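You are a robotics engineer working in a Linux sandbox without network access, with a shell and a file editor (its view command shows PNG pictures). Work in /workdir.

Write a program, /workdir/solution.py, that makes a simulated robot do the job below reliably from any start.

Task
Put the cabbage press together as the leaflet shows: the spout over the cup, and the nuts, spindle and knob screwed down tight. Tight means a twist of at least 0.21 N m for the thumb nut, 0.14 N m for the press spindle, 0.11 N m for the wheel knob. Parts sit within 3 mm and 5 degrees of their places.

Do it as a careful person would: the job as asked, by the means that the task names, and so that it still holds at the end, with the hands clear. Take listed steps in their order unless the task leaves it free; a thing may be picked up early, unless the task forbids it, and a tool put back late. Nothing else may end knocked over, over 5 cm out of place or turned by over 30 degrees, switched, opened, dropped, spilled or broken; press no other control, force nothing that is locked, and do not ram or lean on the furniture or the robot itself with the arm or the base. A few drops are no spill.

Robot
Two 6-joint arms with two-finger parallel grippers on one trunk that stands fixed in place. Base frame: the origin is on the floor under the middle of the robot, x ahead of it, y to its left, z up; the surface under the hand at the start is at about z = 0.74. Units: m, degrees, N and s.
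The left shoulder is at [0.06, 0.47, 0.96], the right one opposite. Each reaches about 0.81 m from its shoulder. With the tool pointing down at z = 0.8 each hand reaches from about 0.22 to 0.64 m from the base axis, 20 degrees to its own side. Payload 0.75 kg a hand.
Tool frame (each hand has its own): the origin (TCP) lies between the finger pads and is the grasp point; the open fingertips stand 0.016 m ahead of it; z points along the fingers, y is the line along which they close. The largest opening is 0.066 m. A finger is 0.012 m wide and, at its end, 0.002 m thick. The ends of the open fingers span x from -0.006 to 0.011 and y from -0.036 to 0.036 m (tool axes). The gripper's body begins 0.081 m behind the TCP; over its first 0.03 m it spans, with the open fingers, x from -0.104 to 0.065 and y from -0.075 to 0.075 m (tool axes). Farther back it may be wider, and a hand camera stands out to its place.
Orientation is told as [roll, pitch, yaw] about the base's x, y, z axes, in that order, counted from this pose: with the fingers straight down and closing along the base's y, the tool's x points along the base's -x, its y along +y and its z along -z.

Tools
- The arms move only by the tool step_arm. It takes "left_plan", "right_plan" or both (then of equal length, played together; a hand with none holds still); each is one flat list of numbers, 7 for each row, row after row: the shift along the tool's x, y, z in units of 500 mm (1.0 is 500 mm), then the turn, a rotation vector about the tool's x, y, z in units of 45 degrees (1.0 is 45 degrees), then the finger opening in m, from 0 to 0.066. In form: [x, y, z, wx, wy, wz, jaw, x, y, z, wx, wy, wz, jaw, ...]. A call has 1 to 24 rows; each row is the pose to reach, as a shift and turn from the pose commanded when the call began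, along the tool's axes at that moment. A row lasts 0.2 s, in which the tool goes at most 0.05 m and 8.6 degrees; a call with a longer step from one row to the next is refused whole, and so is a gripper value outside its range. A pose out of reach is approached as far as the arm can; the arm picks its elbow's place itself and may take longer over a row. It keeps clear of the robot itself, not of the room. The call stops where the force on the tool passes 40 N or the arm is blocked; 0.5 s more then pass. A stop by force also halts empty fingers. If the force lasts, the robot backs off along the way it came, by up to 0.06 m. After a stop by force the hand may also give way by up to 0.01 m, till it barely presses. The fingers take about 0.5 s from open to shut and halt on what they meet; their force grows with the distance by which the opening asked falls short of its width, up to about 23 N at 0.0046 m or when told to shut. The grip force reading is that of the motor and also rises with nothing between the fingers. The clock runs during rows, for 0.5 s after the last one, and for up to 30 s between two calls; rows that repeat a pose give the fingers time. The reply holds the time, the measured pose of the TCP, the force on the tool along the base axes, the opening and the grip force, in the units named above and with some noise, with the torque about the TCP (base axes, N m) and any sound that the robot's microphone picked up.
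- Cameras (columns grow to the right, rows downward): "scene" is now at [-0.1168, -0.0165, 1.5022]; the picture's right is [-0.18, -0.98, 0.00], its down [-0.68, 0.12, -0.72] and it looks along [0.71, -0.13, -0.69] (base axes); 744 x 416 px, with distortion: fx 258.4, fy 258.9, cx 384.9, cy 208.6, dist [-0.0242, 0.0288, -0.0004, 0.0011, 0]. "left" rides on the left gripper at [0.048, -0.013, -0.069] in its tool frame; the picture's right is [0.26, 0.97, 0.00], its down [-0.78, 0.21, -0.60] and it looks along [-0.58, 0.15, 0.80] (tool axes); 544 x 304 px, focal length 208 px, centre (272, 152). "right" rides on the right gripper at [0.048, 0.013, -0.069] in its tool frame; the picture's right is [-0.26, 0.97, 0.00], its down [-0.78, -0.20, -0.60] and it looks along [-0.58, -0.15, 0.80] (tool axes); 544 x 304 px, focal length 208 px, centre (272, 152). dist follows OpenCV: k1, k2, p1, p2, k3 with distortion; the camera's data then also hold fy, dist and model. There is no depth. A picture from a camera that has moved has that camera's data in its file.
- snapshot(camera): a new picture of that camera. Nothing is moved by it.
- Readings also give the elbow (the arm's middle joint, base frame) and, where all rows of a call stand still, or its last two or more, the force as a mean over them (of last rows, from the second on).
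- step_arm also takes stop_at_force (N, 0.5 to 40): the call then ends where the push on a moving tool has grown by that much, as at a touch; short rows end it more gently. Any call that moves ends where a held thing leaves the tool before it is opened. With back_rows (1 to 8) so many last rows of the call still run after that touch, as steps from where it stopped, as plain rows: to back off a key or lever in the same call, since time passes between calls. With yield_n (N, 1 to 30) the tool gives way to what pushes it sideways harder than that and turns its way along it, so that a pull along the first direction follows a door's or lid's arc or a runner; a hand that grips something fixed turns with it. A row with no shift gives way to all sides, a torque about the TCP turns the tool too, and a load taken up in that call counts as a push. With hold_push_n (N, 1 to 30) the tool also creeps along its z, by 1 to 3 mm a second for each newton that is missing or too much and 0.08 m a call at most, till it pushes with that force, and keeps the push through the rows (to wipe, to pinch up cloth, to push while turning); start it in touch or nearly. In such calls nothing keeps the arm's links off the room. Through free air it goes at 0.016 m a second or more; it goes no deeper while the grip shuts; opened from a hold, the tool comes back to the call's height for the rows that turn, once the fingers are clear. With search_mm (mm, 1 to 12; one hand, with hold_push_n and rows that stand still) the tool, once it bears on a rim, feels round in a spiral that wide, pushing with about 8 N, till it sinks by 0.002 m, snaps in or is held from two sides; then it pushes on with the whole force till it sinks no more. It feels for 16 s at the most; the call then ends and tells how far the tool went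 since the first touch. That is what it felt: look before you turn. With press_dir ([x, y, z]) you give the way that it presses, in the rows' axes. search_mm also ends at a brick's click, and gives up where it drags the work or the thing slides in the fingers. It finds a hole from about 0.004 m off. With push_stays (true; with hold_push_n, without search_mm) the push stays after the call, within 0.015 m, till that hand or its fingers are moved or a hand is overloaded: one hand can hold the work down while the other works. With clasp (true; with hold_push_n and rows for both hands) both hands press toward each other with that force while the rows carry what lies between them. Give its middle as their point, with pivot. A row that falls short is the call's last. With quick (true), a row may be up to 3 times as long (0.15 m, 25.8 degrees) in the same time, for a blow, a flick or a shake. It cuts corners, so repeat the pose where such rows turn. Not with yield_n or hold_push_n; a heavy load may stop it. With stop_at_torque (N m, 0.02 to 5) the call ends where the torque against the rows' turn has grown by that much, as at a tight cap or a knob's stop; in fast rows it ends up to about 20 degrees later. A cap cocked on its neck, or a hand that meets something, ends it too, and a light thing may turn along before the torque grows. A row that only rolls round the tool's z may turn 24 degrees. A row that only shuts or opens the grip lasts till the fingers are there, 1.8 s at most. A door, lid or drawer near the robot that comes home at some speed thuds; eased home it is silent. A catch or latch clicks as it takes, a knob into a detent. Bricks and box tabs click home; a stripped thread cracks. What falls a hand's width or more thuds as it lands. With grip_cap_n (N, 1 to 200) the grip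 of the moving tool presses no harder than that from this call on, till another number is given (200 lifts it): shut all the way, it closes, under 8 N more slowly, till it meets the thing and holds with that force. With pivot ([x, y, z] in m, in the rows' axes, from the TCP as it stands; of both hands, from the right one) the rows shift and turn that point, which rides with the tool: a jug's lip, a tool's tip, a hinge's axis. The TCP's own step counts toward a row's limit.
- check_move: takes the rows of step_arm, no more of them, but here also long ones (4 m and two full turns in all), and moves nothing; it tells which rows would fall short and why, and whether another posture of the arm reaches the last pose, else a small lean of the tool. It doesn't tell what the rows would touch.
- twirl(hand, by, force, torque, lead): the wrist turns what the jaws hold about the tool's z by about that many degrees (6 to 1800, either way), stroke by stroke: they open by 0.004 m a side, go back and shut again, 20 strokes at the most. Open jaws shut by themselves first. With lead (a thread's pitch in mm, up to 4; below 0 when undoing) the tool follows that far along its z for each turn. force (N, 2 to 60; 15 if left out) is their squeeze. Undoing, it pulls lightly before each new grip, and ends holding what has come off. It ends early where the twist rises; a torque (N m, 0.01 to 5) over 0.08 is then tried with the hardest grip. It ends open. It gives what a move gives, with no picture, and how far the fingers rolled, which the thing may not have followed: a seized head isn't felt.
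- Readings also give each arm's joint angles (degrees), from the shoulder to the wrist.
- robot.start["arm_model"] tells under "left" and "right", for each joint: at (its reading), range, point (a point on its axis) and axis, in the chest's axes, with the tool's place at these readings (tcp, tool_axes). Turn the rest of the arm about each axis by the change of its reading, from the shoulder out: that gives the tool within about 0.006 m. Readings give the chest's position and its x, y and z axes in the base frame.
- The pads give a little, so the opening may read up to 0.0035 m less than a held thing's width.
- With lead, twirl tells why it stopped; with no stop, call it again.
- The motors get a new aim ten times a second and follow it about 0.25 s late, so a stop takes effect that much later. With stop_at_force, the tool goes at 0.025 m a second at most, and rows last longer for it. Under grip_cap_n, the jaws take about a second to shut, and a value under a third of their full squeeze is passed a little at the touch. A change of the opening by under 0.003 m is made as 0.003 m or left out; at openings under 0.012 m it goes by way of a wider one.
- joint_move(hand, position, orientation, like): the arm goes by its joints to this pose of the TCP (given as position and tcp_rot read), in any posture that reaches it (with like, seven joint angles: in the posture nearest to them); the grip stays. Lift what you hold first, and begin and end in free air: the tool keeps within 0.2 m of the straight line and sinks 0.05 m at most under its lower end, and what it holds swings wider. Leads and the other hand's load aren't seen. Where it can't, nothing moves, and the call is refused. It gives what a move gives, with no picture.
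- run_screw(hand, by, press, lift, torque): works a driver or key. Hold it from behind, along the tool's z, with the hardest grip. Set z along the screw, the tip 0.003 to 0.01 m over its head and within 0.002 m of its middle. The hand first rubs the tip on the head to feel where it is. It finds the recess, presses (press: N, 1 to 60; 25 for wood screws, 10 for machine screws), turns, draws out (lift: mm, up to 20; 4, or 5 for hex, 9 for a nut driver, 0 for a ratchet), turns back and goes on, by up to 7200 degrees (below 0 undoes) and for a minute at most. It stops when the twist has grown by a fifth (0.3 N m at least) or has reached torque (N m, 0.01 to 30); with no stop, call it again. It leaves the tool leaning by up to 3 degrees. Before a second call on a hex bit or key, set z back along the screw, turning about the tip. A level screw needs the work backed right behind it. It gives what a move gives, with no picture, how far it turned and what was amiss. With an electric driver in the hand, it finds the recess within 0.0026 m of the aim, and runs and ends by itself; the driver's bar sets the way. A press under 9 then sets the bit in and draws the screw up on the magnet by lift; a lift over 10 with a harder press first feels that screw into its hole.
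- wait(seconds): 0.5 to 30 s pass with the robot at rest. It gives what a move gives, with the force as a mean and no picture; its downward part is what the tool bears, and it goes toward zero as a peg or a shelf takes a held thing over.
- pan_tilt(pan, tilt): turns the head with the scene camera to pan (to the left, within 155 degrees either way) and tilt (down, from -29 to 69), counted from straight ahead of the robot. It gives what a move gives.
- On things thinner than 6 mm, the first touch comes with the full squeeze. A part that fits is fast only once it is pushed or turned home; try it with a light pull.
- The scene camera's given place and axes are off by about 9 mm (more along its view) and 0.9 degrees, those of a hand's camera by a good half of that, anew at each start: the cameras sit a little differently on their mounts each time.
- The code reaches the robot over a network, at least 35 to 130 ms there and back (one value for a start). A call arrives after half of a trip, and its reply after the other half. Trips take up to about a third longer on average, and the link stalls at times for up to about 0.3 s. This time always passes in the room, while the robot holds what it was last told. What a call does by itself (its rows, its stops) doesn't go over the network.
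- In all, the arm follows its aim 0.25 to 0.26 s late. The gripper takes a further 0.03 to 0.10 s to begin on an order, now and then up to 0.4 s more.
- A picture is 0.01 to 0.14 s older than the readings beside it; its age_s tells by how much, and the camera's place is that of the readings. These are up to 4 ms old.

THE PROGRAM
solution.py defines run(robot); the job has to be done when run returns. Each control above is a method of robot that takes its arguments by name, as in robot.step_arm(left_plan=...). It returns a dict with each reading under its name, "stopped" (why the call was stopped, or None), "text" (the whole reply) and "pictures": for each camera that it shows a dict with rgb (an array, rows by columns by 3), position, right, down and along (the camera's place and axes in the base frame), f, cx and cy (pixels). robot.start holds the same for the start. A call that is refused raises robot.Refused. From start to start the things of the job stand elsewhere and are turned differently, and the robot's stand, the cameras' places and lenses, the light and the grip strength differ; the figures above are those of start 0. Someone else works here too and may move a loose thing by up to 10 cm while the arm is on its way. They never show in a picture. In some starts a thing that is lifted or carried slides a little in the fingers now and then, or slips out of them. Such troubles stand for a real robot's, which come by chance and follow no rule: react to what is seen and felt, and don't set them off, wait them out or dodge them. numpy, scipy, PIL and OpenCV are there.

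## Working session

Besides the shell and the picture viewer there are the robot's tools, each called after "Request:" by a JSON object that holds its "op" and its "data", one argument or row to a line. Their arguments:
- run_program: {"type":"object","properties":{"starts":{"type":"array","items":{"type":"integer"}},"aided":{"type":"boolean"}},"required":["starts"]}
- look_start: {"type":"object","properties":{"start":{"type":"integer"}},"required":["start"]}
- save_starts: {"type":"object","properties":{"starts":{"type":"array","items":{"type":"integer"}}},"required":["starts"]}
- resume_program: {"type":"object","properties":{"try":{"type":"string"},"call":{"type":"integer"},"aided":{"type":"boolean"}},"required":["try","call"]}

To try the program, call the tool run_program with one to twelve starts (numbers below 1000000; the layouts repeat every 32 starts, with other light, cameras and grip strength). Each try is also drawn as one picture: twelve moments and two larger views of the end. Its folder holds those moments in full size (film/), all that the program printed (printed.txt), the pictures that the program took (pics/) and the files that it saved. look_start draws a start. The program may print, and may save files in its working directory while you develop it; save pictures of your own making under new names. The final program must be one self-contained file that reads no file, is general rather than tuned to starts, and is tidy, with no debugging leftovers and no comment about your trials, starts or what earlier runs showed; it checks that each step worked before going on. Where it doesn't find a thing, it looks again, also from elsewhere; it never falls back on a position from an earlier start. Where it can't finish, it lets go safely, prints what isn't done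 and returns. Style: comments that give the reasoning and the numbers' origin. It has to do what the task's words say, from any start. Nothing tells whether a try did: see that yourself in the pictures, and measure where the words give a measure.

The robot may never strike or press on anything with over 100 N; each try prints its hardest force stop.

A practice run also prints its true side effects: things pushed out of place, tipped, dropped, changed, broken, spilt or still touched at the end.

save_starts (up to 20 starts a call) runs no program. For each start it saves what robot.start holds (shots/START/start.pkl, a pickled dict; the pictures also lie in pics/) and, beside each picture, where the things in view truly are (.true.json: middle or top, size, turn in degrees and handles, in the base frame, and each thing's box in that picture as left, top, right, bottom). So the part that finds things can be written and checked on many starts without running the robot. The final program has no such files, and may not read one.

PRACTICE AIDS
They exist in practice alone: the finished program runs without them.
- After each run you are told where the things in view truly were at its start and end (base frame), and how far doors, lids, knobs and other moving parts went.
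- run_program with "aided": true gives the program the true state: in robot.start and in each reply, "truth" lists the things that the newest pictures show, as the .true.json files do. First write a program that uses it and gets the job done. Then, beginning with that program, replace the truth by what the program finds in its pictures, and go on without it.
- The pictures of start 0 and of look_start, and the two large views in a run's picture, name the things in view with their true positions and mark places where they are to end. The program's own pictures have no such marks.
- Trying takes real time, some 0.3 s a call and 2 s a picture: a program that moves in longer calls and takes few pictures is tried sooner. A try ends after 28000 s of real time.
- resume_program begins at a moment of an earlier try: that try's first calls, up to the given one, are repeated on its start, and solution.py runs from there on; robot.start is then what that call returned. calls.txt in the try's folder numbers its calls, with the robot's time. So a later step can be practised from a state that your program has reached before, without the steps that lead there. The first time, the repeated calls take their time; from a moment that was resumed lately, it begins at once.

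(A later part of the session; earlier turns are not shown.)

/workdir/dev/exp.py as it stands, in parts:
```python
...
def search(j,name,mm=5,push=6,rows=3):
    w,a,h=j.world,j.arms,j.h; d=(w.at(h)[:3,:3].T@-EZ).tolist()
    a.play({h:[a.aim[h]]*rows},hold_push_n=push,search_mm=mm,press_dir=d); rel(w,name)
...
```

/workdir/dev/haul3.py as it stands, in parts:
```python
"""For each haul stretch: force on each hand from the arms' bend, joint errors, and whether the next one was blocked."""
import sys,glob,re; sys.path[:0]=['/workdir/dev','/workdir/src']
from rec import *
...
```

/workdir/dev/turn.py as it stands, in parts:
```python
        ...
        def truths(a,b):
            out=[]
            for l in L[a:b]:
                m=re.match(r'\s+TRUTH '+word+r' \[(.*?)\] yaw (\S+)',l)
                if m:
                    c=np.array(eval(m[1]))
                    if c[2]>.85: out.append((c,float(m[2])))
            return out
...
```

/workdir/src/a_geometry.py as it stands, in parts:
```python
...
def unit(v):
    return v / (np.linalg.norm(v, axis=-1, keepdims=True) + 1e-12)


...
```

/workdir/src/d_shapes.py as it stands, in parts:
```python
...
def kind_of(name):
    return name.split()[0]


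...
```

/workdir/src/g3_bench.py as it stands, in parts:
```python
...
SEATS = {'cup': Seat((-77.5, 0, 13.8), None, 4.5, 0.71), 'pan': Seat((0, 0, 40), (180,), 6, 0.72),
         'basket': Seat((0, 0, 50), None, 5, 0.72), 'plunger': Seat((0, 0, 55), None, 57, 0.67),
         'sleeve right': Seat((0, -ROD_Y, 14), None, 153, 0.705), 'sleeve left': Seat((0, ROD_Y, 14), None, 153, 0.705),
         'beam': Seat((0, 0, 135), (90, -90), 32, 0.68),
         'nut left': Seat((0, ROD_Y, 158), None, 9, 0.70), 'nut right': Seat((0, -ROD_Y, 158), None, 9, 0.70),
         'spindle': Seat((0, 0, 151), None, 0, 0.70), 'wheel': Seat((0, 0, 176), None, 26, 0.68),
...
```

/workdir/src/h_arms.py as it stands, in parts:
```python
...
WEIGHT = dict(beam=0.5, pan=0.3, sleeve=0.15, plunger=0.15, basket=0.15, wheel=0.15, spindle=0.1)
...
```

```bash
cd /workdir; grep -h -B0 "TROUBLE" runs/05[5-9]_start*/log.txt runs/06*_start*/log.txt | sed 's/[0-9]\+/N/g' | cut -c1-110 | sort | uniq -c | sort -rn | head -40; ls runs | sed 's/_start.*//' | sort | uniq -c | tail -15; sed -n 2568,2602p runs/062_start238/log.txt | cut -c1-200; sed -n 2755,2805p runs/062_start238/log.txt | grep -v "out of sight" | cut -c1-200
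```

```text
    185 --
     12 TROUBLE sliding the press: stopped in row N (left hand): the arm was blocked; the commanded pose is now the me
     11 TROUBLE the nut right is not where it was
     11 TROUBLE sliding the press: stopped in row N (right hand): the force on the tool passed its limit at N N (the r
      8 TROUBLE the nut right lies badly in the hand
      8 TROUBLE the grip on the spindle is N mm wide
      7 TROUBLE the right arm was stopped: stopped in row N (right hand): the held thing left the tool; the commanded 
      7 TROUBLE not found: the spindle
      6 TROUBLE turning the nut left: stopped in row N (left hand): the held thing left the tool; the commanded pose i
      6 TROUBLE no way was found to slide the press back
      5 TROUBLE the spindle does not sit right
      5 TROUBLE the grip on the sleeve left is N mm wide
      5 TROUBLE no way was found to put the sleeve right in
      5 TROUBLE no way was found to put the knob in
      5 TROUBLE no way was found to put the cup in
      5 TROUBLE no way was found to bring the spindle to its place
      4 TROUBLE sliding the press: stopped in row N (left hand): the force on the tool passed its limit at N N (the re
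      4 TROUBLE not found: the nut right
      4 TROUBLE no way was found to put the spindle in
      4 TROUBLE no way was found to bring the sleeve left to its place
      3 TROUBLE the spindle is not where it was
      3 TROUBLE the beam is not where it was
      2 TROUBLE the spout does not show where it should
      2 TROUBLE the spindle lies badly in the hand
      2 TROUBLE the sleeve right is not where it was
      2 TROUBLE the sleeve left is not where it was
      2 TROUBLE the press is not where it was
      2 TROUBLE the plunger is not where it was
      2 TROUBLE the nut left is not where it was
      2 TROUBLE the left arm was stopped: stopped in row N (left hand): the held thing left the tool; the commanded po
      2 TROUBLE the knob does not go in
      2 TROUBLE the grip on the sleeve right is N mm wide
      2 TROUBLE the grip on the nut left is N mm wide
      2 TROUBLE the cup is not where it was
      2 TROUBLE the beam does not go in
      2 TROUBLE the beam does not go all the way down
      2 TROUBLE the basket is not where it was
      2 TROUBLE sliding the press: stopped in row N (left hand): the arm was blocked (hand on something outside); the 
      2 TROUBLE lifting the wheel: stopped in row N (right hand): the held thing left the tool; the commanded pose is 
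      1 TROUBLE wiggling the knob: stopped in row N (left hand): the held thing left the tool; the commanded pose is n
      1 048
      1 049
      1 050
      1 051
      1 052
      3 053
      6 054
      6 055
     12 056
     12 057
     12 058
     12 059
      1 060
      1 061
     12 062
ACTION put beam ('right', np.float64(1.2), array([0.403, 0.041, 0.875]), 'tilt', 20) t 1335.2
travel right [ 0.513 -0.186  0.798] spare 2.0 rows 49
      #514 t=1343.7  R n=24 p=[462.   24.6 925.5] F=[8.6, 13.6, -0.9] w=45.6/0.0   
      #515 t=1349.1  R n=24 p=[499.4 -69.  920.2] F=[10.5, 10.4, -1.9] w=45.6/0.1   
      #516 t=1354.5  R n=24 p=[ 512.6 -150.2  929. ] F=[12.3, 8.5, -0.3] w=45.6/0.0   
      #517 t=1358.4  R n=16 p=[ 514.1 -184.1  800.4] F=[2.0, 0.6, 3.4] w=45.6/0.1   
      #518 picture right
        fit beam: ok  q=0.57 n=111 sur=1 step=[-0.5 -0.1  0.3 -0.   0.   0.1]
   settle right [ -1.8   1.1 -21.9] 0.4 [-0.1 -0.2  0.4  0.2 -0.1] [0.9 0.9 0.8 1.  1.4]
      #519 t=1359.7  R n=2 p=[ 513.2 -183.   779.9] F=[1.5, 1.1, 3.0] w=45.6/0.1   
   settle right [-0.6  0.  -1.7] 0.2 [-0.1 -0.1  0.4  0.2 -0.1] [1.  0.9 0.9 1.  1.4]
      #520 picture right
        fit beam: ok  q=0.54 n=114 sur=0 step=[-0.1  0.1  0.2  0.1  0.   0. ]
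   settle right [ -0.7   3.5 -21.3] 0.2 [-0.1 -0.1  0.4  0.2 -0.1] [1.  0.9 0.9 1.  1.4]
      #521 t=1361.0  R n=2 p=[ 512.3 -180.4  757.6] F=[-9.2, -5.9, 3.6] w=45.6/0.0   
   settle right [0.4 0.9 0.9] 0.0 [-0.  -0.1  0.3  0.1 -0. ] [1.  0.9 1.  0.8 1.1]
      #522 picture right
        fit beam: ok  q=0.51 n=90 sur=2 step=[-0.1 -0.5  0.   0.2 -0.  -0.1]
      #523 t=1362.2  R n=1 p=[ 513.1 -179.5  757.5] F=[-2.9, -2.0, 3.6] w=31.6/31.2   
      #524 t=1363.7  R n=4 p=[ 514.2 -178.3  799.2] F=[1.0, 1.3, -9.3] w=31.6/31.1   
      #525 picture right
        fit beam: ok  q=0.55 n=90 sur=0 step=[ 0.2  0.  -0.2  0.8  0.3  0.1]
   in hand [ 0.1 -0.3 -0.8  0.4  0.7  0.3]
travel right [0.403 0.038 0.95 ] spare 3.9 rows 13
      #526 t=1366.9  R n=12 p=[ 510.9 -143.   940.8] F=[14.5, 8.5, 0.5] w=0.0/23.8  STOP stopped in row 7 (right hand): the held thing left the tool; the commanded pose is now the measured one heard: 
TROUBLE the right arm was stopped: stopped in row 7 (right hand): the held thing left the tool; the commanded pose is now the measured one
        TRUTH juice cup [0.322, 0.044, 0.767] yaw -72.0 tilt 0 [0.754, 0.78] 
        TRUTH juice pan [0.391, 0.043, 0.795] yaw -90.0 tilt 0 [0.78, 0.81] 
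        TRUTH slatted press basket [0.402, 0.042, 0.821] yaw -38.0 tilt 0 [0.79, 0.852] 
        TRUTH press plunger [0.404, 0.042, 0.827] yaw 0.0 tilt 0 [0.795, 0.86] 
        TRUTH column sleeve [0.401, 0.128, 0.814] yaw -123.0 tilt 0 [0.754, 0.875] 
        TRUTH column sleeve [0.4, -0.042, 0.814] yaw -71.0 tilt 0 [0.754, 0.875] 
        TRUTH cross beam [0.514, -0.172, 0.791] yaw -89.0 tilt 0 [0.782, 0.799] 
        TRUTH hand wheel [0.386, -0.245, 0.747] yaw -101.0 tilt 0 [0.74, 0.754] 
        TRUTH thumb nut [0.295, -0.222, 0.747] yaw 55.0 tilt 0 [0.74, 0.755] 
ACTION put beam ('right', np.float64(0.6), array([0.403, 0.041, 0.875]), 'tilt', 20) t 1431.3
travel right [ 0.464 -0.159  0.798] spare 6.9 rows 24
      #550 t=1440.1  R n=24 p=[ 421.  -185.   831.9] F=[-7.4, -7.3, 0.7] w=46.0/0.1   
      #551 t=1445.2  R n=22 p=[ 462.7 -157.2  801.6] F=[-10.1, -10.1, 0.6] w=46.0/0.0   
      #552 picture right
        fit beam: ok  q=0.75 n=101 sur=2 step=[-0.6  0.5  0.3 -0.3  0.1 -0. ]
   settle right [  0.5  -4.8 -23.5] 0.3 [ 0.  -0.1  0.3  0.1 -0.2] [0.9 0.8 1.  0.9 1.4]
      #553 t=1446.6  R n=3 p=[ 463.7 -162.6  777.4] F=[1.0, 1.1, 2.9] w=46.0/0.0   
   settle right [-0.1  0.2  0.5] 0.4 [ 0.1  0.  -0.   0.1  0.1] [0.8 0.9 0.8 1.  1.1]
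      #554 picture right
        fit beam: ok  q=0.71 n=109 sur=3 step=[-0.1  0.5  0.6 -0.1  0.1  0.1]
   settle right [ -0.1  -2.8 -18.6] 0.5 [ 0.1  0.  -0.   0.1  0.1] [0.8 0.9 0.8 1.  1.1]
      #555 t=1447.9  R n=2 p=[ 462.7 -164.5  758.5] F=[-0.5, -0.1, 5.1] w=46.0/0.6   
   settle right [ 1.  -1.2 -0.2] 0.2 [-0.   0.   0.   0.1  0.1] [1.  0.9 0.9 1.  1.2]
      #556 t=1448.8  R n=1 p=[ 462.8 -164.6  758.4] F=[1.0, 3.0, 4.5] w=46.4/0.5   
   settle right [ 0.9 -1.1 -0.1] 0.2 [-0.1  0.   0.   0.1  0.1] [1.1 0.9 0.9 1.  1.2]
      #557 picture right
        fit beam: ok  q=0.65 n=113 sur=1 step=[-0.3  0.2  0.1 -0.  -0.   0. ]
      #558 t=1450.0  R n=1 p=[ 463.2 -164.8  758.4] F=[-9.2, -7.8, 3.4] w=32.0/31.0   
      #559 t=1451.5  R n=4 p=[ 464.4 -162.4  801.8] F=[8.2, 8.1, -8.4] w=32.0/30.9   
      #560 picture right
        fit beam: ok  q=0.66 n=112 sur=0 step=[-0.6  0.2  0.2  0.   0.3 -0. ]
   in hand [-0.7 -0.1  0.2  0.3  0.   0. ]
travel right [0.403 0.037 0.95 ] spare 4.5 rows 32
      #561 t=1458.5  R n=24 p=[450.5 -82.1 980.1] F=[3.9, 3.7, -0.9] w=32.0/31.1   
      #562 t=1464.0  R n=24 p=[414.1  21.6 992.1] F=[-12.1, -16.2, -6.9] w=32.0/30.7   
      #563 t=1465.7  R n=5 p=[405.3  36.1 952.3] F=[15.8, 20.9, -0.4] w=32.0/31.4   
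travel left [0.328 0.063 0.998] spare 6.6 rows 19
      #564 t=1471.3  L n=24 p=[331.1  63.  998.7] F=[-4.4, 8.3, -0.9] w=65.6/0.1   
      #565 picture right
        fit base: ok  q=0.90 n=23 sur=1 step=[ 1.1 -0.1 -0.2 -0.1 -0.2 -0.2]
        fit basket: ok  q=0.73 n=33 sur=1 step=[0.4 0.1 0.  0.  0.2 0.1]
        fit beam: ok  q=0.75 n=113 sur=1 step=[-0.2  0.1 -0.1  0.   0.3  0.1]
      #566 picture left
        fit base: ok  q=0.85 n=24 sur=2 step=[-0.1  1.5 -0.3  0.4 -0.1 -0.1]
        fit plunger: ok  q=0.43 n=47 sur=0 step=[-0.1  0.2 -0.1 -0.1 -0.1  0. ]
        fit sleeve right: ok  q=1.47 n=43 sur=4 step=[-1.  -0.4  0.1  0.2 -0.  -0.6]
        fit pan: ok  q=1.03 n=22 sur=1 step=[-0.2 -0.2  0.1  0.  -0.   0. ]
        fit basket: ok  q=0.75 n=104 sur=5 step=[-0.3  0.1 -0.7 -0.1 -0.2  0.1]
        fit beam: ok  q=0.72 n=145 sur=3 step=[-0.   0.6 -1.  -0.1 -0.7  0.2]
   AT beam [ 0.8 -0.5 59.4] lean [-0.3 -0.1]
        TRUTH cross beam [0.402, 0.043, 0.943] yaw 90.0 tilt 180 [0.935, 0.951] 
   settle right [ -0.8   0.5 -15.4] 0.6 [-0.   0.1 -0.   0.1  0.1] [1.2 0.8 0.8 1.  1.1]
      #567 t=1475.8  R n=2 p=[402.   36.6 933.7] F=[-9.0, -10.2, -3.6] w=32.0/30.9   
```

```bash
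cd /workdir/dev; export OMP_NUM_THREADS=1 OPENBLAS_NUM_THREADS=1; python3 show.py 062_start238 518 552 520 554 -r 2>&1 | tail -2
```

```text
(no output)
```

View /workdir/v/a.png

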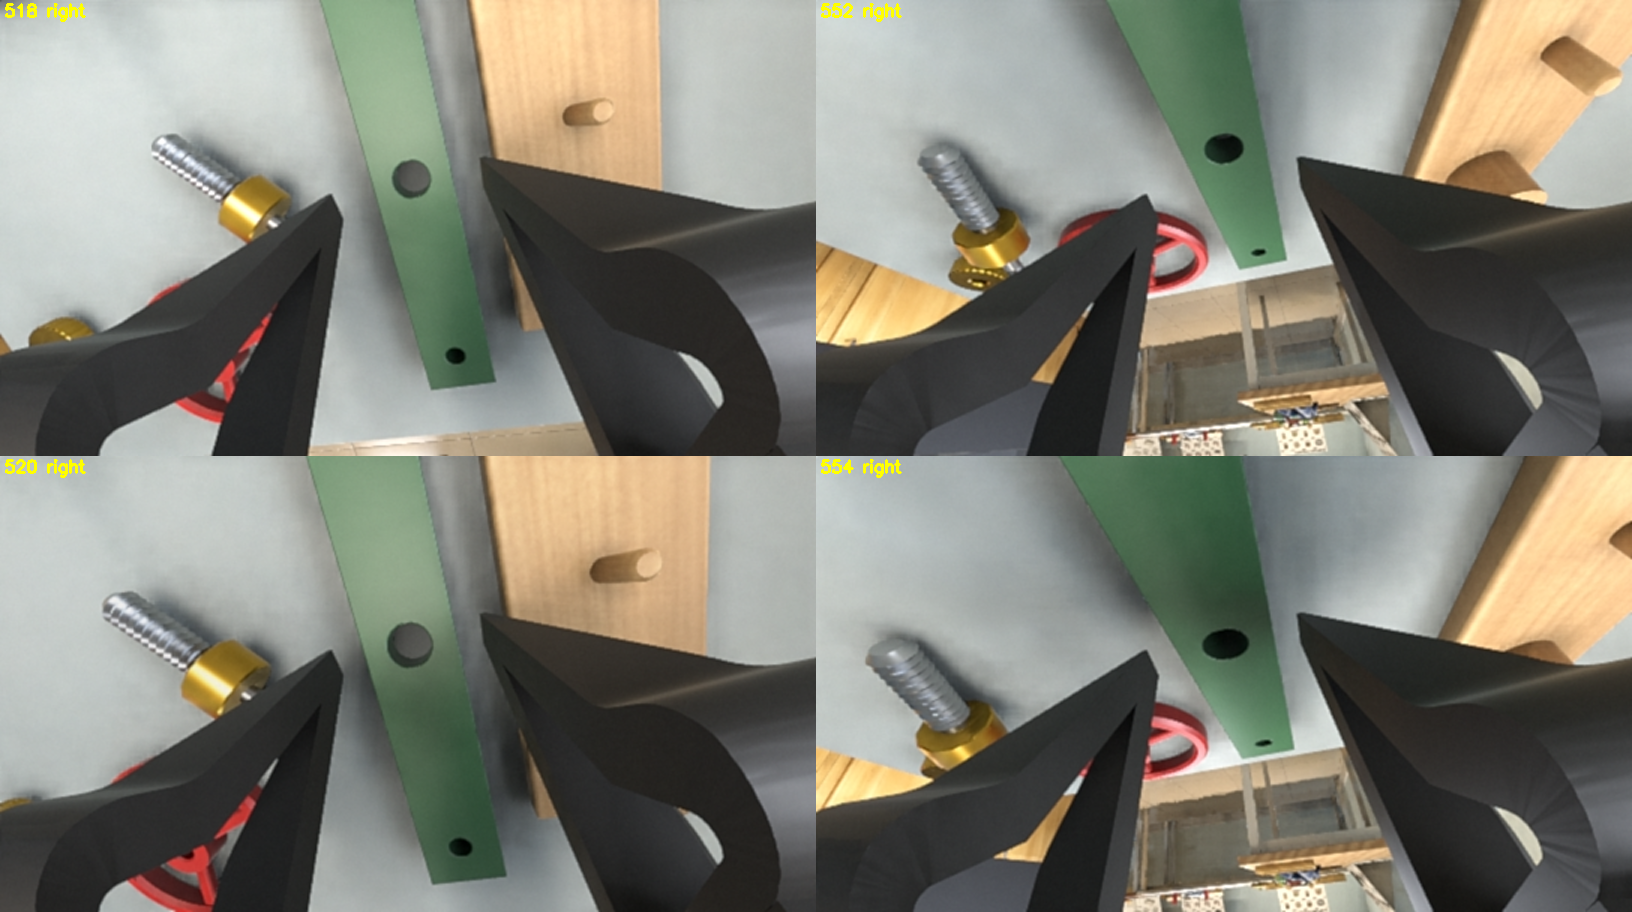

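```bash
cd /workdir; awk '/ACTION slide/{c++} c==3' runs/062_start233/log.txt | grep -v "out of sight\|fit " | head -60 | cut -c1-230; awk '/ACTION slide/{c++} c==2' runs/062_start235/log.txt | grep -v "out of sight\|fit " | head -50 | cut -c1-230
```

```text
ACTION slide base [ 0.588 -0.049  0.74 ] t 1367.4
travel left [ 0.45  -0.043  0.824] spare 2.0 rows 18
      #810 t=1373.1  L n=24 p=[450.6 -22.5 855.9] F=[-7.2, 7.6, 3.2] w=35.6/0.0   
      #811 t=1374.2  L n=2 p=[452.1 -40.7 822.1] F=[-8.1, 6.8, 5.4] w=35.6/0.1   
      #812 picture left
travel right [ 0.449 -0.275  0.849] spare 1.3 rows 29
      #813 t=1380.5  R n=24 p=[ 379.5 -228.1  937.7] F=[8.4, 5.0, -1.3] w=36.0/0.1   
      #814 t=1386.0  R n=24 p=[ 447.5 -274.8  848.8] F=[-5.5, -2.0, 3.9] w=36.0/0.1   
      #815 picture right
   settle left [ -0.8 -33.6 -22.3] 0.5 [ 0.1  0.   0.1  0.  -0.1] [1.3 0.7 1.2 0.7 1.3]
      #816 t=1388.2  L n=4 p=[452.9 -75.8 802.1] F=[-9.5, 10.3, 4.2] w=35.6/0.1   
   settle left [ 0.3  0.4 -0.9] 0.3 [ 0.1  0.1 -0.1  0.2 -0. ] [1.2 0.8 1.3 0.9 1. ]
   settle right [ 10.2  25.9 -28.4] 0.4 [ 0.1 -0.  -0.2 -0.1 -0. ] [1.5 1.2 1.2 1.3 1.4]
      #817 t=1389.6  R n=4 p=[ 458.3 -248.2  820.4] F=[-5.6, -2.5, 4.5] w=36.0/0.1   
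   settle right [ 0.5 -0.   0.6] 0.3 [ 0.2 -0.1 -0.2  0.1 -0.2] [1.5 1.1 1.1 1.6 1.6]
      #818 t=1390.6  L n=1 p=[454.2 -76.1 801.9] F=[-6.1, 7.2, 2.3] w=18.5/32.6 R n=1 p=[ 458.9 -248.1  820.3] F=[-6.5, -4.7, 4.6] w=18.8/32.8   
      #819 t=1394.1  L n=14 p=[459.5 -71.6 802.7] F=[-19.0, -2.7, -1.9] w=17.5/32.9 R n=14 p=[ 478.8 -233.6  818.8] F=[-14.2, -10.4, -2.1] w=16.2/32.7   
   SLID 1 7 [[14.0, 11.8], [-1.6, 1.6]]
      #820 t=1395.2  L n=5 p=[463.4 -68.1 802.2] F=[-5.9, 6.8, 3.3] w=17.5/33.3 R n=5 p=[ 486.3 -229.6  818.9] F=[13.2, 6.9, -8.0] w=15.8/33.2  STOP stopped in row 3 (left hand): the arm was blocked; the commanded pose is now the 
   SLID 2 7 [[29.3, 24.4], [9.2, 13.8]]
      #821 t=1396.0  L n=1 p=[463.3 -68.2 802.2] F=[1.5, -2.0, -8.2] w=17.5/32.8 R n=1 p=[ 486.3 -229.5  819. ] F=[9.3, 5.0, -12.1] w=15.8/32.7   
      #822 t=1397.0  L n=1 p=[463.8 -68.4 804.1] F=[0.8, -1.0, -6.6] w=36.3/0.0 R n=1 p=[ 486.4 -228.5  822.9] F=[5.1, 3.1, -5.1] w=36.0/0.1   
      #823 t=1398.5  L n=4 p=[461.9 -40.2 836.8] F=[9.5, -10.1, -5.4] w=36.3/0.1   
      #824 t=1399.9  R n=4 p=[ 476.  -254.6  861.3] F=[8.2, 1.3, -6.0] w=36.0/0.1   
TROUBLE sliding the press: stopped in row 3 (left hand): the arm was blocked; the commanded pose is now the measured one
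        TRUTH juice cup [0.378, -0.162, 0.767] yaw -103.0 tilt 0 [0.754, 0.78] 
        TRUTH juice pan [0.447, -0.16, 0.795] yaw -86.0 tilt 0 [0.78, 0.81] 
        TRUTH slatted press basket [0.456, -0.159, 0.821] yaw 43.0 tilt 0 [0.79, 0.852] 
        TRUTH press plunger [0.456, -0.157, 0.827] yaw -153.0 tilt 0 [0.795, 0.86] 
        TRUTH column sleeve [0.453, -0.075, 0.814] yaw -128.0 tilt 0 [0.754, 0.875] 
        TRUTH column sleeve [0.459, -0.244, 0.814] yaw -58.0 tilt 0 [0.754, 0.875] 
        TRUTH cross beam [0.457, -0.159, 0.883] yaw -88.0 tilt 0 [0.875, 0.891] 
        TRUTH hand wheel [0.456, -0.159, 0.924] yaw -161.0 tilt 0 [0.917, 0.931] 
        TRUTH thumb nut [0.46, -0.245, 0.898] yaw 75.0 tilt 0 [0.891, 0.906] 
        TRUTH thumb nut [0.453, -0.075, 0.898] yaw -159.0 tilt 0 [0.891, 0.906] 
        TRUTH press spindle [0.457, -0.159, 0.902] yaw 2.0 tilt 0 [0.861, 0.943] 
        TRUTH wheel knob [0.457, -0.159, 0.942] yaw 124.0 tilt 0 [0.931, 0.954] 
        TRUTH press base [0.43, -0.161, 0.823] yaw -88.0 tilt 0 [0.74, 0.907] 
        TRUTH peg board [0.65, -0.295, 0.758] yaw -107.0 tilt 0 [0.74, 0.776] 
        TRUTH press leaflet [0.87, -0.022, 0.873] yaw -93.0 tilt 0 [0.74, 1.005] 
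==== [] None after call 824 t=1399.9 cpu=240
      #825 t=1400.8  L n=1 p=[462.1 -39.6 838.3] F=[1.8, -0.8, -6.0] w=36.3/0.1   
      #826 t=1402.4  L n=5 p=[459.2 -14.6 902. ] F=[9.4, -8.1, -5.8] w=36.3/0.0   
      #827 t=1403.3  R n=1 p=[ 476.9 -254.1  867. ] F=[7.3, 1.2, -4.6] w=36.0/0.0   
      #828 t=1405.2  R n=6 p=[ 465.8 -276.7  930.5] F=[6.3, 1.8, -3.7] w=36.0/0.1   
      #829 t=1406.1 joint_move L n=0 p=[458.  -13.4 902.1] F=[-5.7, 6.3, -0.2] w=36.3/0.0 {'position': [0.464, -0.012, 0.919], 'like': [39.4, 38.3, 0.0, 81.1, 73.3, 37.8, -97.2], 'orientation': [2.246, -58.495, -85.57]}  
travel left [0.29 0.4  1.06] spare 2.0 rows 17
      #830 t=1411.5  L n=24 p=[ 314.3  358.  1050.5] F=[6.3, -2.9, 2.8] w=36.3/0.0   
      #831 t=1412.8  L n=3 p=[ 289.5  399.7 1059. ] F=[5.5, -2.0, 3.6] w=36.3/0.1   
      #832 t=1414.6  L n=1 p=[ 289.9  400.  1058.9] F=[2.5, -1.0, 1.3] w=66.0/0.1   
      #833 t=1415.5 joint_move R n=0 p=[ 465.4 -277.3  932.4] F=[-4.7, -0.1, -2.2] w=36.0/0.0 {'position': [0.476, -0.28, 0.95], 'like': [8.3, 9.5, 0.0, 117.0, 67.1, 43.3, -105.2], 'orientation': [-3.673, -50.722, 67.975]}  
travel right [ 0.29 -0.4   1.06] spare 10.6 rows 14
      #834 t=1420.8  R n=23 p=[ 291.  -399.5 1062.1] F=[0.7, -2.0, -4.8] w=36.0/0.2   
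      #835 t=1421.8  R n=1 p=[ 290.9 -399.8 1062.5] F=[0.9, -1.5, -2.5] w=66.0/0.1   
      #836 picture scene
==== [] None after call 836 t=1421.8 cpu=240
ACTION slide base [0.539 0.108 0.74 ] t 862.9
travel left [0.396 0.075 0.83 ] spare 5.3 rows 24
      #437 t=868.8  L n=24 p=[488.6  95.4 936.6] F=[11.5, -8.5, -0.5] w=36.0/0.2   
      #438 t=872.1  L n=14 p=[395.9  77.5 830.1] F=[0.8, 0.2, 3.6] w=36.0/0.1   
      #439 picture left
travel right [ 0.406 -0.154  0.84 ] spare 3.5 rows 16
      #440 t=877.9  R n=24 p=[ 386.6 -172.2  903.6] F=[2.0, 0.1, 3.6] w=36.0/0.2   
      #441 t=879.0  R n=3 p=[ 407.6 -154.3  839.5] F=[2.5, 0.3, 2.8] w=36.0/0.0   
      #442 picture right
   settle left [  6.  -32.  -27.2] 0.6 [-0.  -0.1  0.1  0.2 -0.1] [1.  1.1 0.7 0.7 0.6]
      #443 t=880.7  L n=4 p=[398.6  47.7 800. ] F=[-4.5, 6.4, 4.6] w=36.0/0.0   
   settle left [ 1.8 -0.6  1.8] 0.6 [ 0.1 -0.   0.  -0.4  0.1] [0.8 1.1 0.8 0.9 0.6]
   settle right [  1.3  28.8 -26.8] 0.5 [-0.2  0.   0.1 -0.2 -0.2] [1.4 0.9 1.1 1.  0.8]
      #444 t=882.1  R n=4 p=[ 406.3 -125.9  810.1] F=[-6.2, -5.4, 3.4] w=36.0/0.1   
   settle right [2.3 0.4 1.7] 0.4 [-0.4  0.1 -0.3 -0.7  0.2] [1.3 1.  1.3 0.8 0.7]
      #445 t=883.1  L n=1 p=[400.8  47.4 800. ] F=[-0.8, 3.9, 5.1] w=7.6/33.8 R n=1 p=[ 409.  -125.5  810.1] F=[-7.8, -4.3, 2.8] w=17.8/33.2   
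      #446 t=885.7  L n=10 p=[408.3  56.3 800.4] F=[-13.1, -10.9, 0.3] w=7.9/33.1 R n=10 p=[ 421.9 -104.2  808.9] F=[-15.5, -12.0, 3.1] w=14.5/32.3   
   SLID 1 8 [[9.7, 9.5], [3.6, -2.9]]
      #447 t=887.0  L n=4 p=[430.8  75.7 800.6] F=[-18.5, -4.6, 8.9] w=7.9/32.8 R n=4 p=[442.6 -85.  810.4] F=[-19.9, -17.1, 5.0] w=14.5/33.5   
   SLID 2 8 [[4.3, 8.5], [-0.6, -3.7]]
      #448 t=888.4  L n=4 p=[450.3  94.7 800.5] F=[-19.5, -5.7, 5.0] w=7.9/32.8 R n=4 p=[462.4 -66.6 811.2] F=[-17.8, -14.7, 3.7] w=14.5/33.0   
   SLID 3 8 [[2.0, 7.9], [-4.0, -3.7]]
      #449 t=889.8  L n=4 p=[470.7 114.9 800.3] F=[-17.5, -8.2, 5.1] w=7.6/33.0 R n=4 p=[479.7 -46.8 813.1] F=[-13.7, -11.4, 2.3] w=14.5/32.9   
   SLID 4 8 [[-1.2, 6.2], [-4.8, -5.2]]
      #450 t=891.1  L n=4 p=[479.3 122.8 800.3] F=[1.6, 0.6, 0.8] w=7.6/32.8 R n=4 p=[487.3 -39.3 810.4] F=[15.3, 14.1, -6.6] w=14.5/33.1  STOP stopped in row 4 (right hand): the force on the tool passed its limit at 40 N (the rea
   SLID 5 8 [[7.3, 16.6], [4.1, 5.7]]
      #451 t=891.9  L n=1 p=[479.2 123.  800.4] F=[4.1, -1.5, -8.8] w=7.6/33.3 R n=1 p=[487.5 -38.8 816.2] F=[9.7, 7.5, -7.9] w=14.5/32.8   
      #452 t=893.3  L n=1 p=[478.1 121.  802.8] F=[3.0, -0.7, -4.7] w=35.6/0.2 R n=1 p=[486.9 -39.  816.1] F=[-4.9, -3.6, 1.1] w=36.6/0.0   
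      #453 t=894.6  L n=4 p=[468.7 140.9 841.5] F=[6.6, -4.7, -6.5] w=35.6/0.0   
      #454 t=896.0  R n=4 p=[488.9 -72.7 858.1] F=[10.1, 6.8, -4.5] w=36.6/0.1   
TROUBLE sliding the press: stopped in row 4 (right hand): the force on the tool passed its limit at 40 N (the readings are from after the stop); the commanded pose is now the measured one
        TRUTH juice cup [0.323, -0.044, 0.767] yaw 51.0 tilt 0 [0.754, 0.78] 
        TRUTH juice pan [0.392, -0.043, 0.795] yaw -87.0 tilt 0 [0.78, 0.81] 
        TRUTH slatted press basket [0.402, -0.042, 0.821] yaw -173.0 tilt 0 [0.79, 0.852] 
        TRUTH press plunger [0.404, -0.041, 0.827] yaw -67.0 tilt 0 [0.795, 0.86] 
        TRUTH column sleeve [0.404, -0.128, 0.814] yaw 22.0 tilt 0 [0.754, 0.875] 
        TRUTH cross beam [0.513, -0.207, 0.748] yaw -109.0 tilt 0 [0.74, 0.756] 
        TRUTH hand wheel [0.4, -0.211, 0.747] yaw -92.0 tilt 0 [0.74, 0.754] 
        TRUTH thumb nut [0.328, -0.184, 0.747] yaw 152.0 tilt 0 [0.74, 0.755] 
        TRUTH thumb nut [0.393, 0.265, 0.747] yaw 146.0 tilt 0 [0.74, 0.755] 
        TRUTH press spindle [0.707, -0.193, 0.754] yaw -110.0 tilt 90 [0.74, 0.768] 
        TRUTH wheel knob [0.362, 0.192, 0.751] yaw -125.0 tilt 0 [0.74, 0.763] 
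        TRUTH press base [0.375, -0.043, 0.823] yaw -88.0 tilt 0 [0.74, 0.907] 
        TRUTH peg board [0.62, -0.145, 0.758] yaw -89.0 tilt 0 [0.74, 0.776] 
        TRUTH press leaflet [0.774, 0.197, 0.873] yaw -82.0 tilt 0 [0.74, 1.005] 
==== ['sleeve left'] None after call 454 t=896.0 cpu=284
      #455 t=896.8  L n=1 p=[467.  138.3 844. ] F=[3.0, -2.2, -4.3] w=35.6/0.0   
      #456 t=898.4  L n=5 p=[458.4 154.8 909.4] F=[8.7, -4.5, -4.8] w=35.6/0.0   
      #457 t=899.1  R n=1 p=[490.6 -74.7 867.3] F=[10.6, 7.0, -4.7] w=36.6/0.0   
      #458 t=900.7  R n=5 p=[ 490.7 -104.4  935.5] F=[9.5, 5.4, -3.0] w=36.6/0.1   
```

```bash
cd /workdir/dev; export OMP_NUM_THREADS=1 OPENBLAS_NUM_THREADS=1; cat > load.py <<'E'
import sys,glob,re; sys.path[:0]=['/workdir/dev','/workdir/src']
from h_arms import *
def hauling(place,way,drag,sq=True):
    total=2*drag*unit(way); couple=0.1*total[1]*EX
    s=np.outer(np.arange(-12,12.1,1) if sq else [0],EY)
    f=total/2+np.stack([couple+s,-couple-s],1)
    lev=np.array([(place+[0,y,0]-SHOULDER[h])*[1,1,0] for h,y in zip(HANDS,(.085,-.085))])
    w=np.cross(lev,f)[...,2]/9; a=(f*lev/np.linalg.norm(lev,axis=1,keepdims=True)).sum(-1)/20
    load=((w**6+a**6).sum(1))**(1/6); k=load.argmin()
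    return f[k],load[k],w[k]*9,a[k]*20
rows=[]
for d in sorted(glob.glob('/workdir/runs/05[89]_start*')+glob.glob('/workdir/runs/06*_start*')):
    try: L=open(d+'/log.txt').read().split('\n')
    except: continue
    todo='cup'; prev=None
    for k,l in enumerate(L):
        if l.startswith('==== '): m=re.match(r"==== \[(.*?)\]",l); todo=m.group(1).strip("'")
        if l.startswith('ACTION slide'):
            goal=np.array([float(x) for x in re.search(r'\[(.*?)\]',l).group(1).split()])
            j=k+1; start=None; out='ok'; n=0; last=''
            while j<len(L) and not L[j].startswith('===='):
                ps=re.findall(r'p=\[(.*?)\]',L[j])
                if len(ps)==2 and start is None: start=np.mean([[float(x) for x in p.split()] for p in ps],0)/1000
                if 'SLID' in L[j]: n+=1; last=L[j].strip()
                if L[j].startswith('TROUBLE'): out=re.sub(r'.*\((\w+) hand\): ','\\1 ',L[j])[:32]
                j+=1
            if start is None: continue
            start[2]=.74
            names=list(SEATS); built=names[:names.index(todo)] if todo in names else names
            built=[kind_of(x) for x in built]; lift=5*(built.count('nut')==2)
            drag=12.5+3.6*sum(WEIGHT.get(x,0) for x in built)-.8*lift
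            r=[hauling(p,goal-start,drag) for p in (start,goal)]; r0=[hauling(p,goal-start,drag,False) for p in (start,goal)]
            alt=[]
            for c in (start+(goal-start)*EX,start+(goal-start)*EY):
                alt.append(max(hauling(p,b-a+1e-9,drag)[1] for a,b in ((start,c),(c,goal)) for p in (a,b)))
            rows.append((max(x[1] for x in r0),f"{d[-12:]} {start[:2].round(2)} {(goal-start)[:2].round(2)} n={len(built)} drag {drag:.1f} equal {max(x[1] for x in r0):.2f} best {max(x[1] for x in r):.2f} xfirst {alt[0]:.2f} yfirst {alt[1]:.2f} {out} | {last[5:]}"))
for _,s in sorted(rows): print(s)
E
python3 load.py | awk 'NR%3==0 || !/ ok /' | cut -c1-190
```

```text
062_start230 [0.59 0.06] [-0.14 -0.03] n=0 drag 12.5 equal 0.67 best 0.66 xfirst 0.74 yfirst 0.95 ok | 6 6 [[-1.5, -1.8], [-0.7, 0.7]]
059_start224 [0.54 0.01] [-0.15 -0.04] n=1 drag 12.5 equal 0.73 best 0.69 xfirst 0.66 yfirst 0.87 ok | 6 6 [[1.0, -1.1], [-1.0, 2.1]]
062_start237 [0.49 0.11] [-0.14 -0.04] n=4 drag 14.7 equal 0.74 best 0.72 xfirst 0.79 yfirst 0.93 ok | 6 6 [[-2.1, -1.0], [-2.2, 0.9]]
062_start238 [0.5  0.06] [-0.1  -0.02] n=4 drag 14.7 equal 0.75 best 0.74 xfirst 0.78 yfirst 0.94 ok | 4 4 [[-1.3, -0.8], [-0.0, 0.5]]
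062_start229 [0.46 0.09] [0.13 0.02] n=12 drag 14.4 equal 0.76 best 0.75 xfirst 1.09 yfirst 0.86 ok | 9 6 [[1.2, 6.1], [-7.6, -0.8]]
062_start232 [0.54 0.11] [-0.14 -0.05] n=4 drag 14.7 equal 0.78 best 0.76 xfirst 0.80 yfirst 1.02 ok | 6 6 [[0.2, -0.9], [1.5, 1.3]]
059_start219 [ 0.44 -0.07] [-0.03  0.12] n=9 drag 13.5 equal 0.80 best 0.76 xfirst 0.73 yfirst 0.77 ok | 5 5 [[-0.4, -1.1], [-3.2, 0.5]]
062_start228 [0.49 0.06] [-0.14 -0.05] n=4 drag 14.7 equal 0.81 best 0.78 xfirst 0.75 yfirst 0.93 ok | 6 6 [[0.2, -0.3], [0.6, -0.2]]
059_start220 [0.41 0.04] [0.13 0.06] n=12 drag 14.4 equal 0.82 best 0.79 xfirst 1.00 yfirst 0.78 left the arm was blocked (hand o | 5 6 [[8.4, 14.3], [-11.1, 6.4]]
059_start227 [0.55 0.01] [-0.08  0.03] n=1 drag 12.5 equal 0.82 best 0.74 xfirst 0.76 yfirst 0.88 ok | 4 4 [[1.6, 0.8], [-4.6, 2.3]]
059_start219 [0.41 0.05] [ 0.13 -0.04] n=9 drag 13.5 equal 0.83 best 0.77 xfirst 0.94 yfirst 0.73 ok | 7 6 [[-7.8, -1.1], [2.4, -4.5]]
062_start236 [0.54 0.12] [-0.14 -0.08] n=4 drag 14.7 equal 0.84 best 0.81 xfirst 0.80 yfirst 1.02 ok | 7 7 [[-0.1, -1.1], [0.4, 0.9]]
062_start230 [0.45 0.03] [-0.   -0.04] n=4 drag 14.7 equal 0.86 best 0.86 xfirst 0.86 yfirst 0.86 ok | 3 2 [[-5.7, 3.7], [5.9, 3.6]]
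059_start216 [ 0.36 -0.01] [0.13 0.08] n=12 drag 14.4 equal 0.88 best 0.84 xfirst 0.92 yfirst 0.74 ok | 7 7 [[-0.0, 2.9], [-3.5, 1.2]]
062_start234 [ 0.4  -0.04] [0.13 0.04] n=12 drag 14.4 equal 0.88 best 0.83 xfirst 1.00 yfirst 0.77 ok | 7 6 [[2.0, 4.9], [-5.9, 0.6]]
062_start237 [0.47 0.1 ] [0.02 0.03] n=11 drag 14.4 equal 0.89 best 0.84 xfirst 0.91 yfirst 0.88 right the force on the tool pass | 2 2 [[7.5, 11.7], [-1.6, 1.9]]
062_start229 [0.46 0.07] [ 0.   -0.06] n=5 drag 15.2 equal 0.91 best 0.91 xfirst 0.91 yfirst 0.90 ok | 3 3 [[0.8, 0.9], [0.9, 1.5]]
059_start220 [0.55 0.11] [-0.13 -0.1 ] n=4 drag 14.7 equal 0.92 best 0.87 xfirst 0.80 yfirst 1.03 ok | 7 7 [[3.6, 7.5], [-0.7, -2.9]]
059_start219 [ 0.47 -0.  ] [-0.06 -0.05] n=9 drag 13.5 equal 0.93 best 0.85 xfirst 0.73 yfirst 0.83 ok | 4 4 [[-3.1, -2.8], [3.4, -2.3]]
059_start220 [0.41 0.01] [0.   0.04] n=7 drag 17.5 equal 0.95 best 0.95 xfirst 0.95 yfirst 0.95 ok | 2 2 [[5.7, 3.9], [-5.3, 3.8]]
059_start220 [0.52 0.08] [0.02 0.02] n=12 drag 14.4 equal 0.95 best 0.86 xfirst 1.01 yfirst 0.97 right the force on the tool pass | 1 2 [[15.4, 10.4], [4.6, 9.0]]
059_start221 [0.52 0.1 ] [-0.07 -0.09] n=4 drag 14.7 equal 0.98 best 0.89 xfirst 0.85 yfirst 0.98 ok | 8 5 [[7.5, 5.7], [-1.4, -1.2]]
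059_start223 [0.49 0.01] [-0.05 -0.04] n=4 drag 14.7 equal 1.02 best 0.91 xfirst 0.84 yfirst 0.93 ok | 3 3 [[-3.4, -2.9], [2.9, -2.4]]
062_start235 [ 0.4  -0.04] [0.13 0.15] n=5 drag 15.2 equal 1.03 best 0.95 xfirst 1.06 yfirst 0.83 right the force on the tool pass | 5 8 [[7.3, 16.6], [4.1, 5.7]]
059_start223 [ 0.44 -0.03] [-0.04 -0.01] n=8 drag 17.5 equal 1.07 best 1.00 xfirst 0.93 yfirst 1.01 ok | 2 2 [[-3.7, -2.1], [2.6, -2.1]]
062_start230 [ 0.45 -0.09] [0.13 0.14] n=12 drag 14.4 equal 1.10 best 0.92 xfirst 1.09 yfirst 0.85 left the arm was blocked; the co | 2 8 [[19.1, 21.0], [-4.2, 14.3]]
062_start230 [ 0.48 -0.07] [0.11 0.12] n=12 drag 14.4 equal 1.11 best 0.91 xfirst 1.09 yfirst 0.90 left the arm was blocked; the co | 3 7 [[7.2, 11.4], [-2.4, 0.9]]
062_start230 [ 0.52 -0.03] [0.07 0.08] n=12 drag 14.4 equal 1.11 best 0.91 xfirst 1.09 yfirst 0.97 left the arm was blocked; the co | 4 5 [[13.7, 21.2], [-0.3, 10.5]]
062_start230 [0.57 0.01] [0.02 0.04] n=12 drag 14.4 equal 1.11 best 0.93 xfirst 1.09 yfirst 1.05 left the arm was blocked; the co | 3 2 [[4.2, 7.6], [-9.5, -1.6]]
059_start221 [0.44 0.01] [0.14 0.09] n=8 drag 17.5 equal 1.12 best 1.04 xfirst 1.30 yfirst 1.01 left the arm was blocked; the co | 5 7 [[4.2, 8.5], [-1.4, 2.7]]
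062_start233 [ 0.46 -0.16] [0.13 0.11] n=12 drag 14.4 equal 1.20 best 0.94 xfirst 1.09 yfirst 0.86 left the arm was blocked; the co | 2 7 [[29.3, 24.4], [9.2, 13.8]]
062_start233 [ 0.47 -0.15] [0.11 0.1 ] n=12 drag 14.4 equal 1.20 best 0.93 xfirst 1.09 yfirst 0.89 left the arm was blocked; the co | 2 7 [[28.7, 24.4], [8.1, 14.4]]
062_start233 [ 0.49 -0.15] [0.1 0.1] n=12 drag 14.4 equal 1.21 best 0.93 xfirst 1.09 yfirst 0.91 left the arm was blocked; the co | 2 6 [[27.0, 23.5], [7.5, 15.5]]
062_start233 [ 0.5  -0.13] [0.09 0.09] n=12 drag 14.4 equal 1.21 best 0.93 xfirst 1.09 yfirst 0.94 left the arm was blocked; the co | 2 5 [[28.4, 25.4], [4.3, 18.5]]
062_start233 [ 0.52 -0.12] [0.07 0.07] n=12 drag 14.4 equal 1.22 best 0.93 xfirst 1.09 yfirst 0.97 left the arm was blocked; the co | 2 4 [[33.5, 28.8], [4.4, 19.4]]
062_start233 [ 0.53 -0.11] [0.05 0.06] n=12 drag 14.4 equal 1.22 best 0.94 xfirst 1.09 yfirst 1.00 left the arm was blocked; the co | 2 4 [[30.2, 25.6], [0.3, 16.8]]
062_start233 [ 0.55 -0.1 ] [0.04 0.05] n=12 drag 14.4 equal 1.22 best 0.95 xfirst 1.09 yfirst 1.02 left the force on the tool passe | 3 3 [[60.0, 52.9], [-2.3, 35.0]]
062_start233 [ 0.56 -0.09] [0.03 0.04] n=12 drag 14.4 equal 1.22 best 0.97 xfirst 1.10 yfirst 1.04 left the arm was blocked; the co | 1 3 [[17.7, 15.2], [-4.3, 7.9]]
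```

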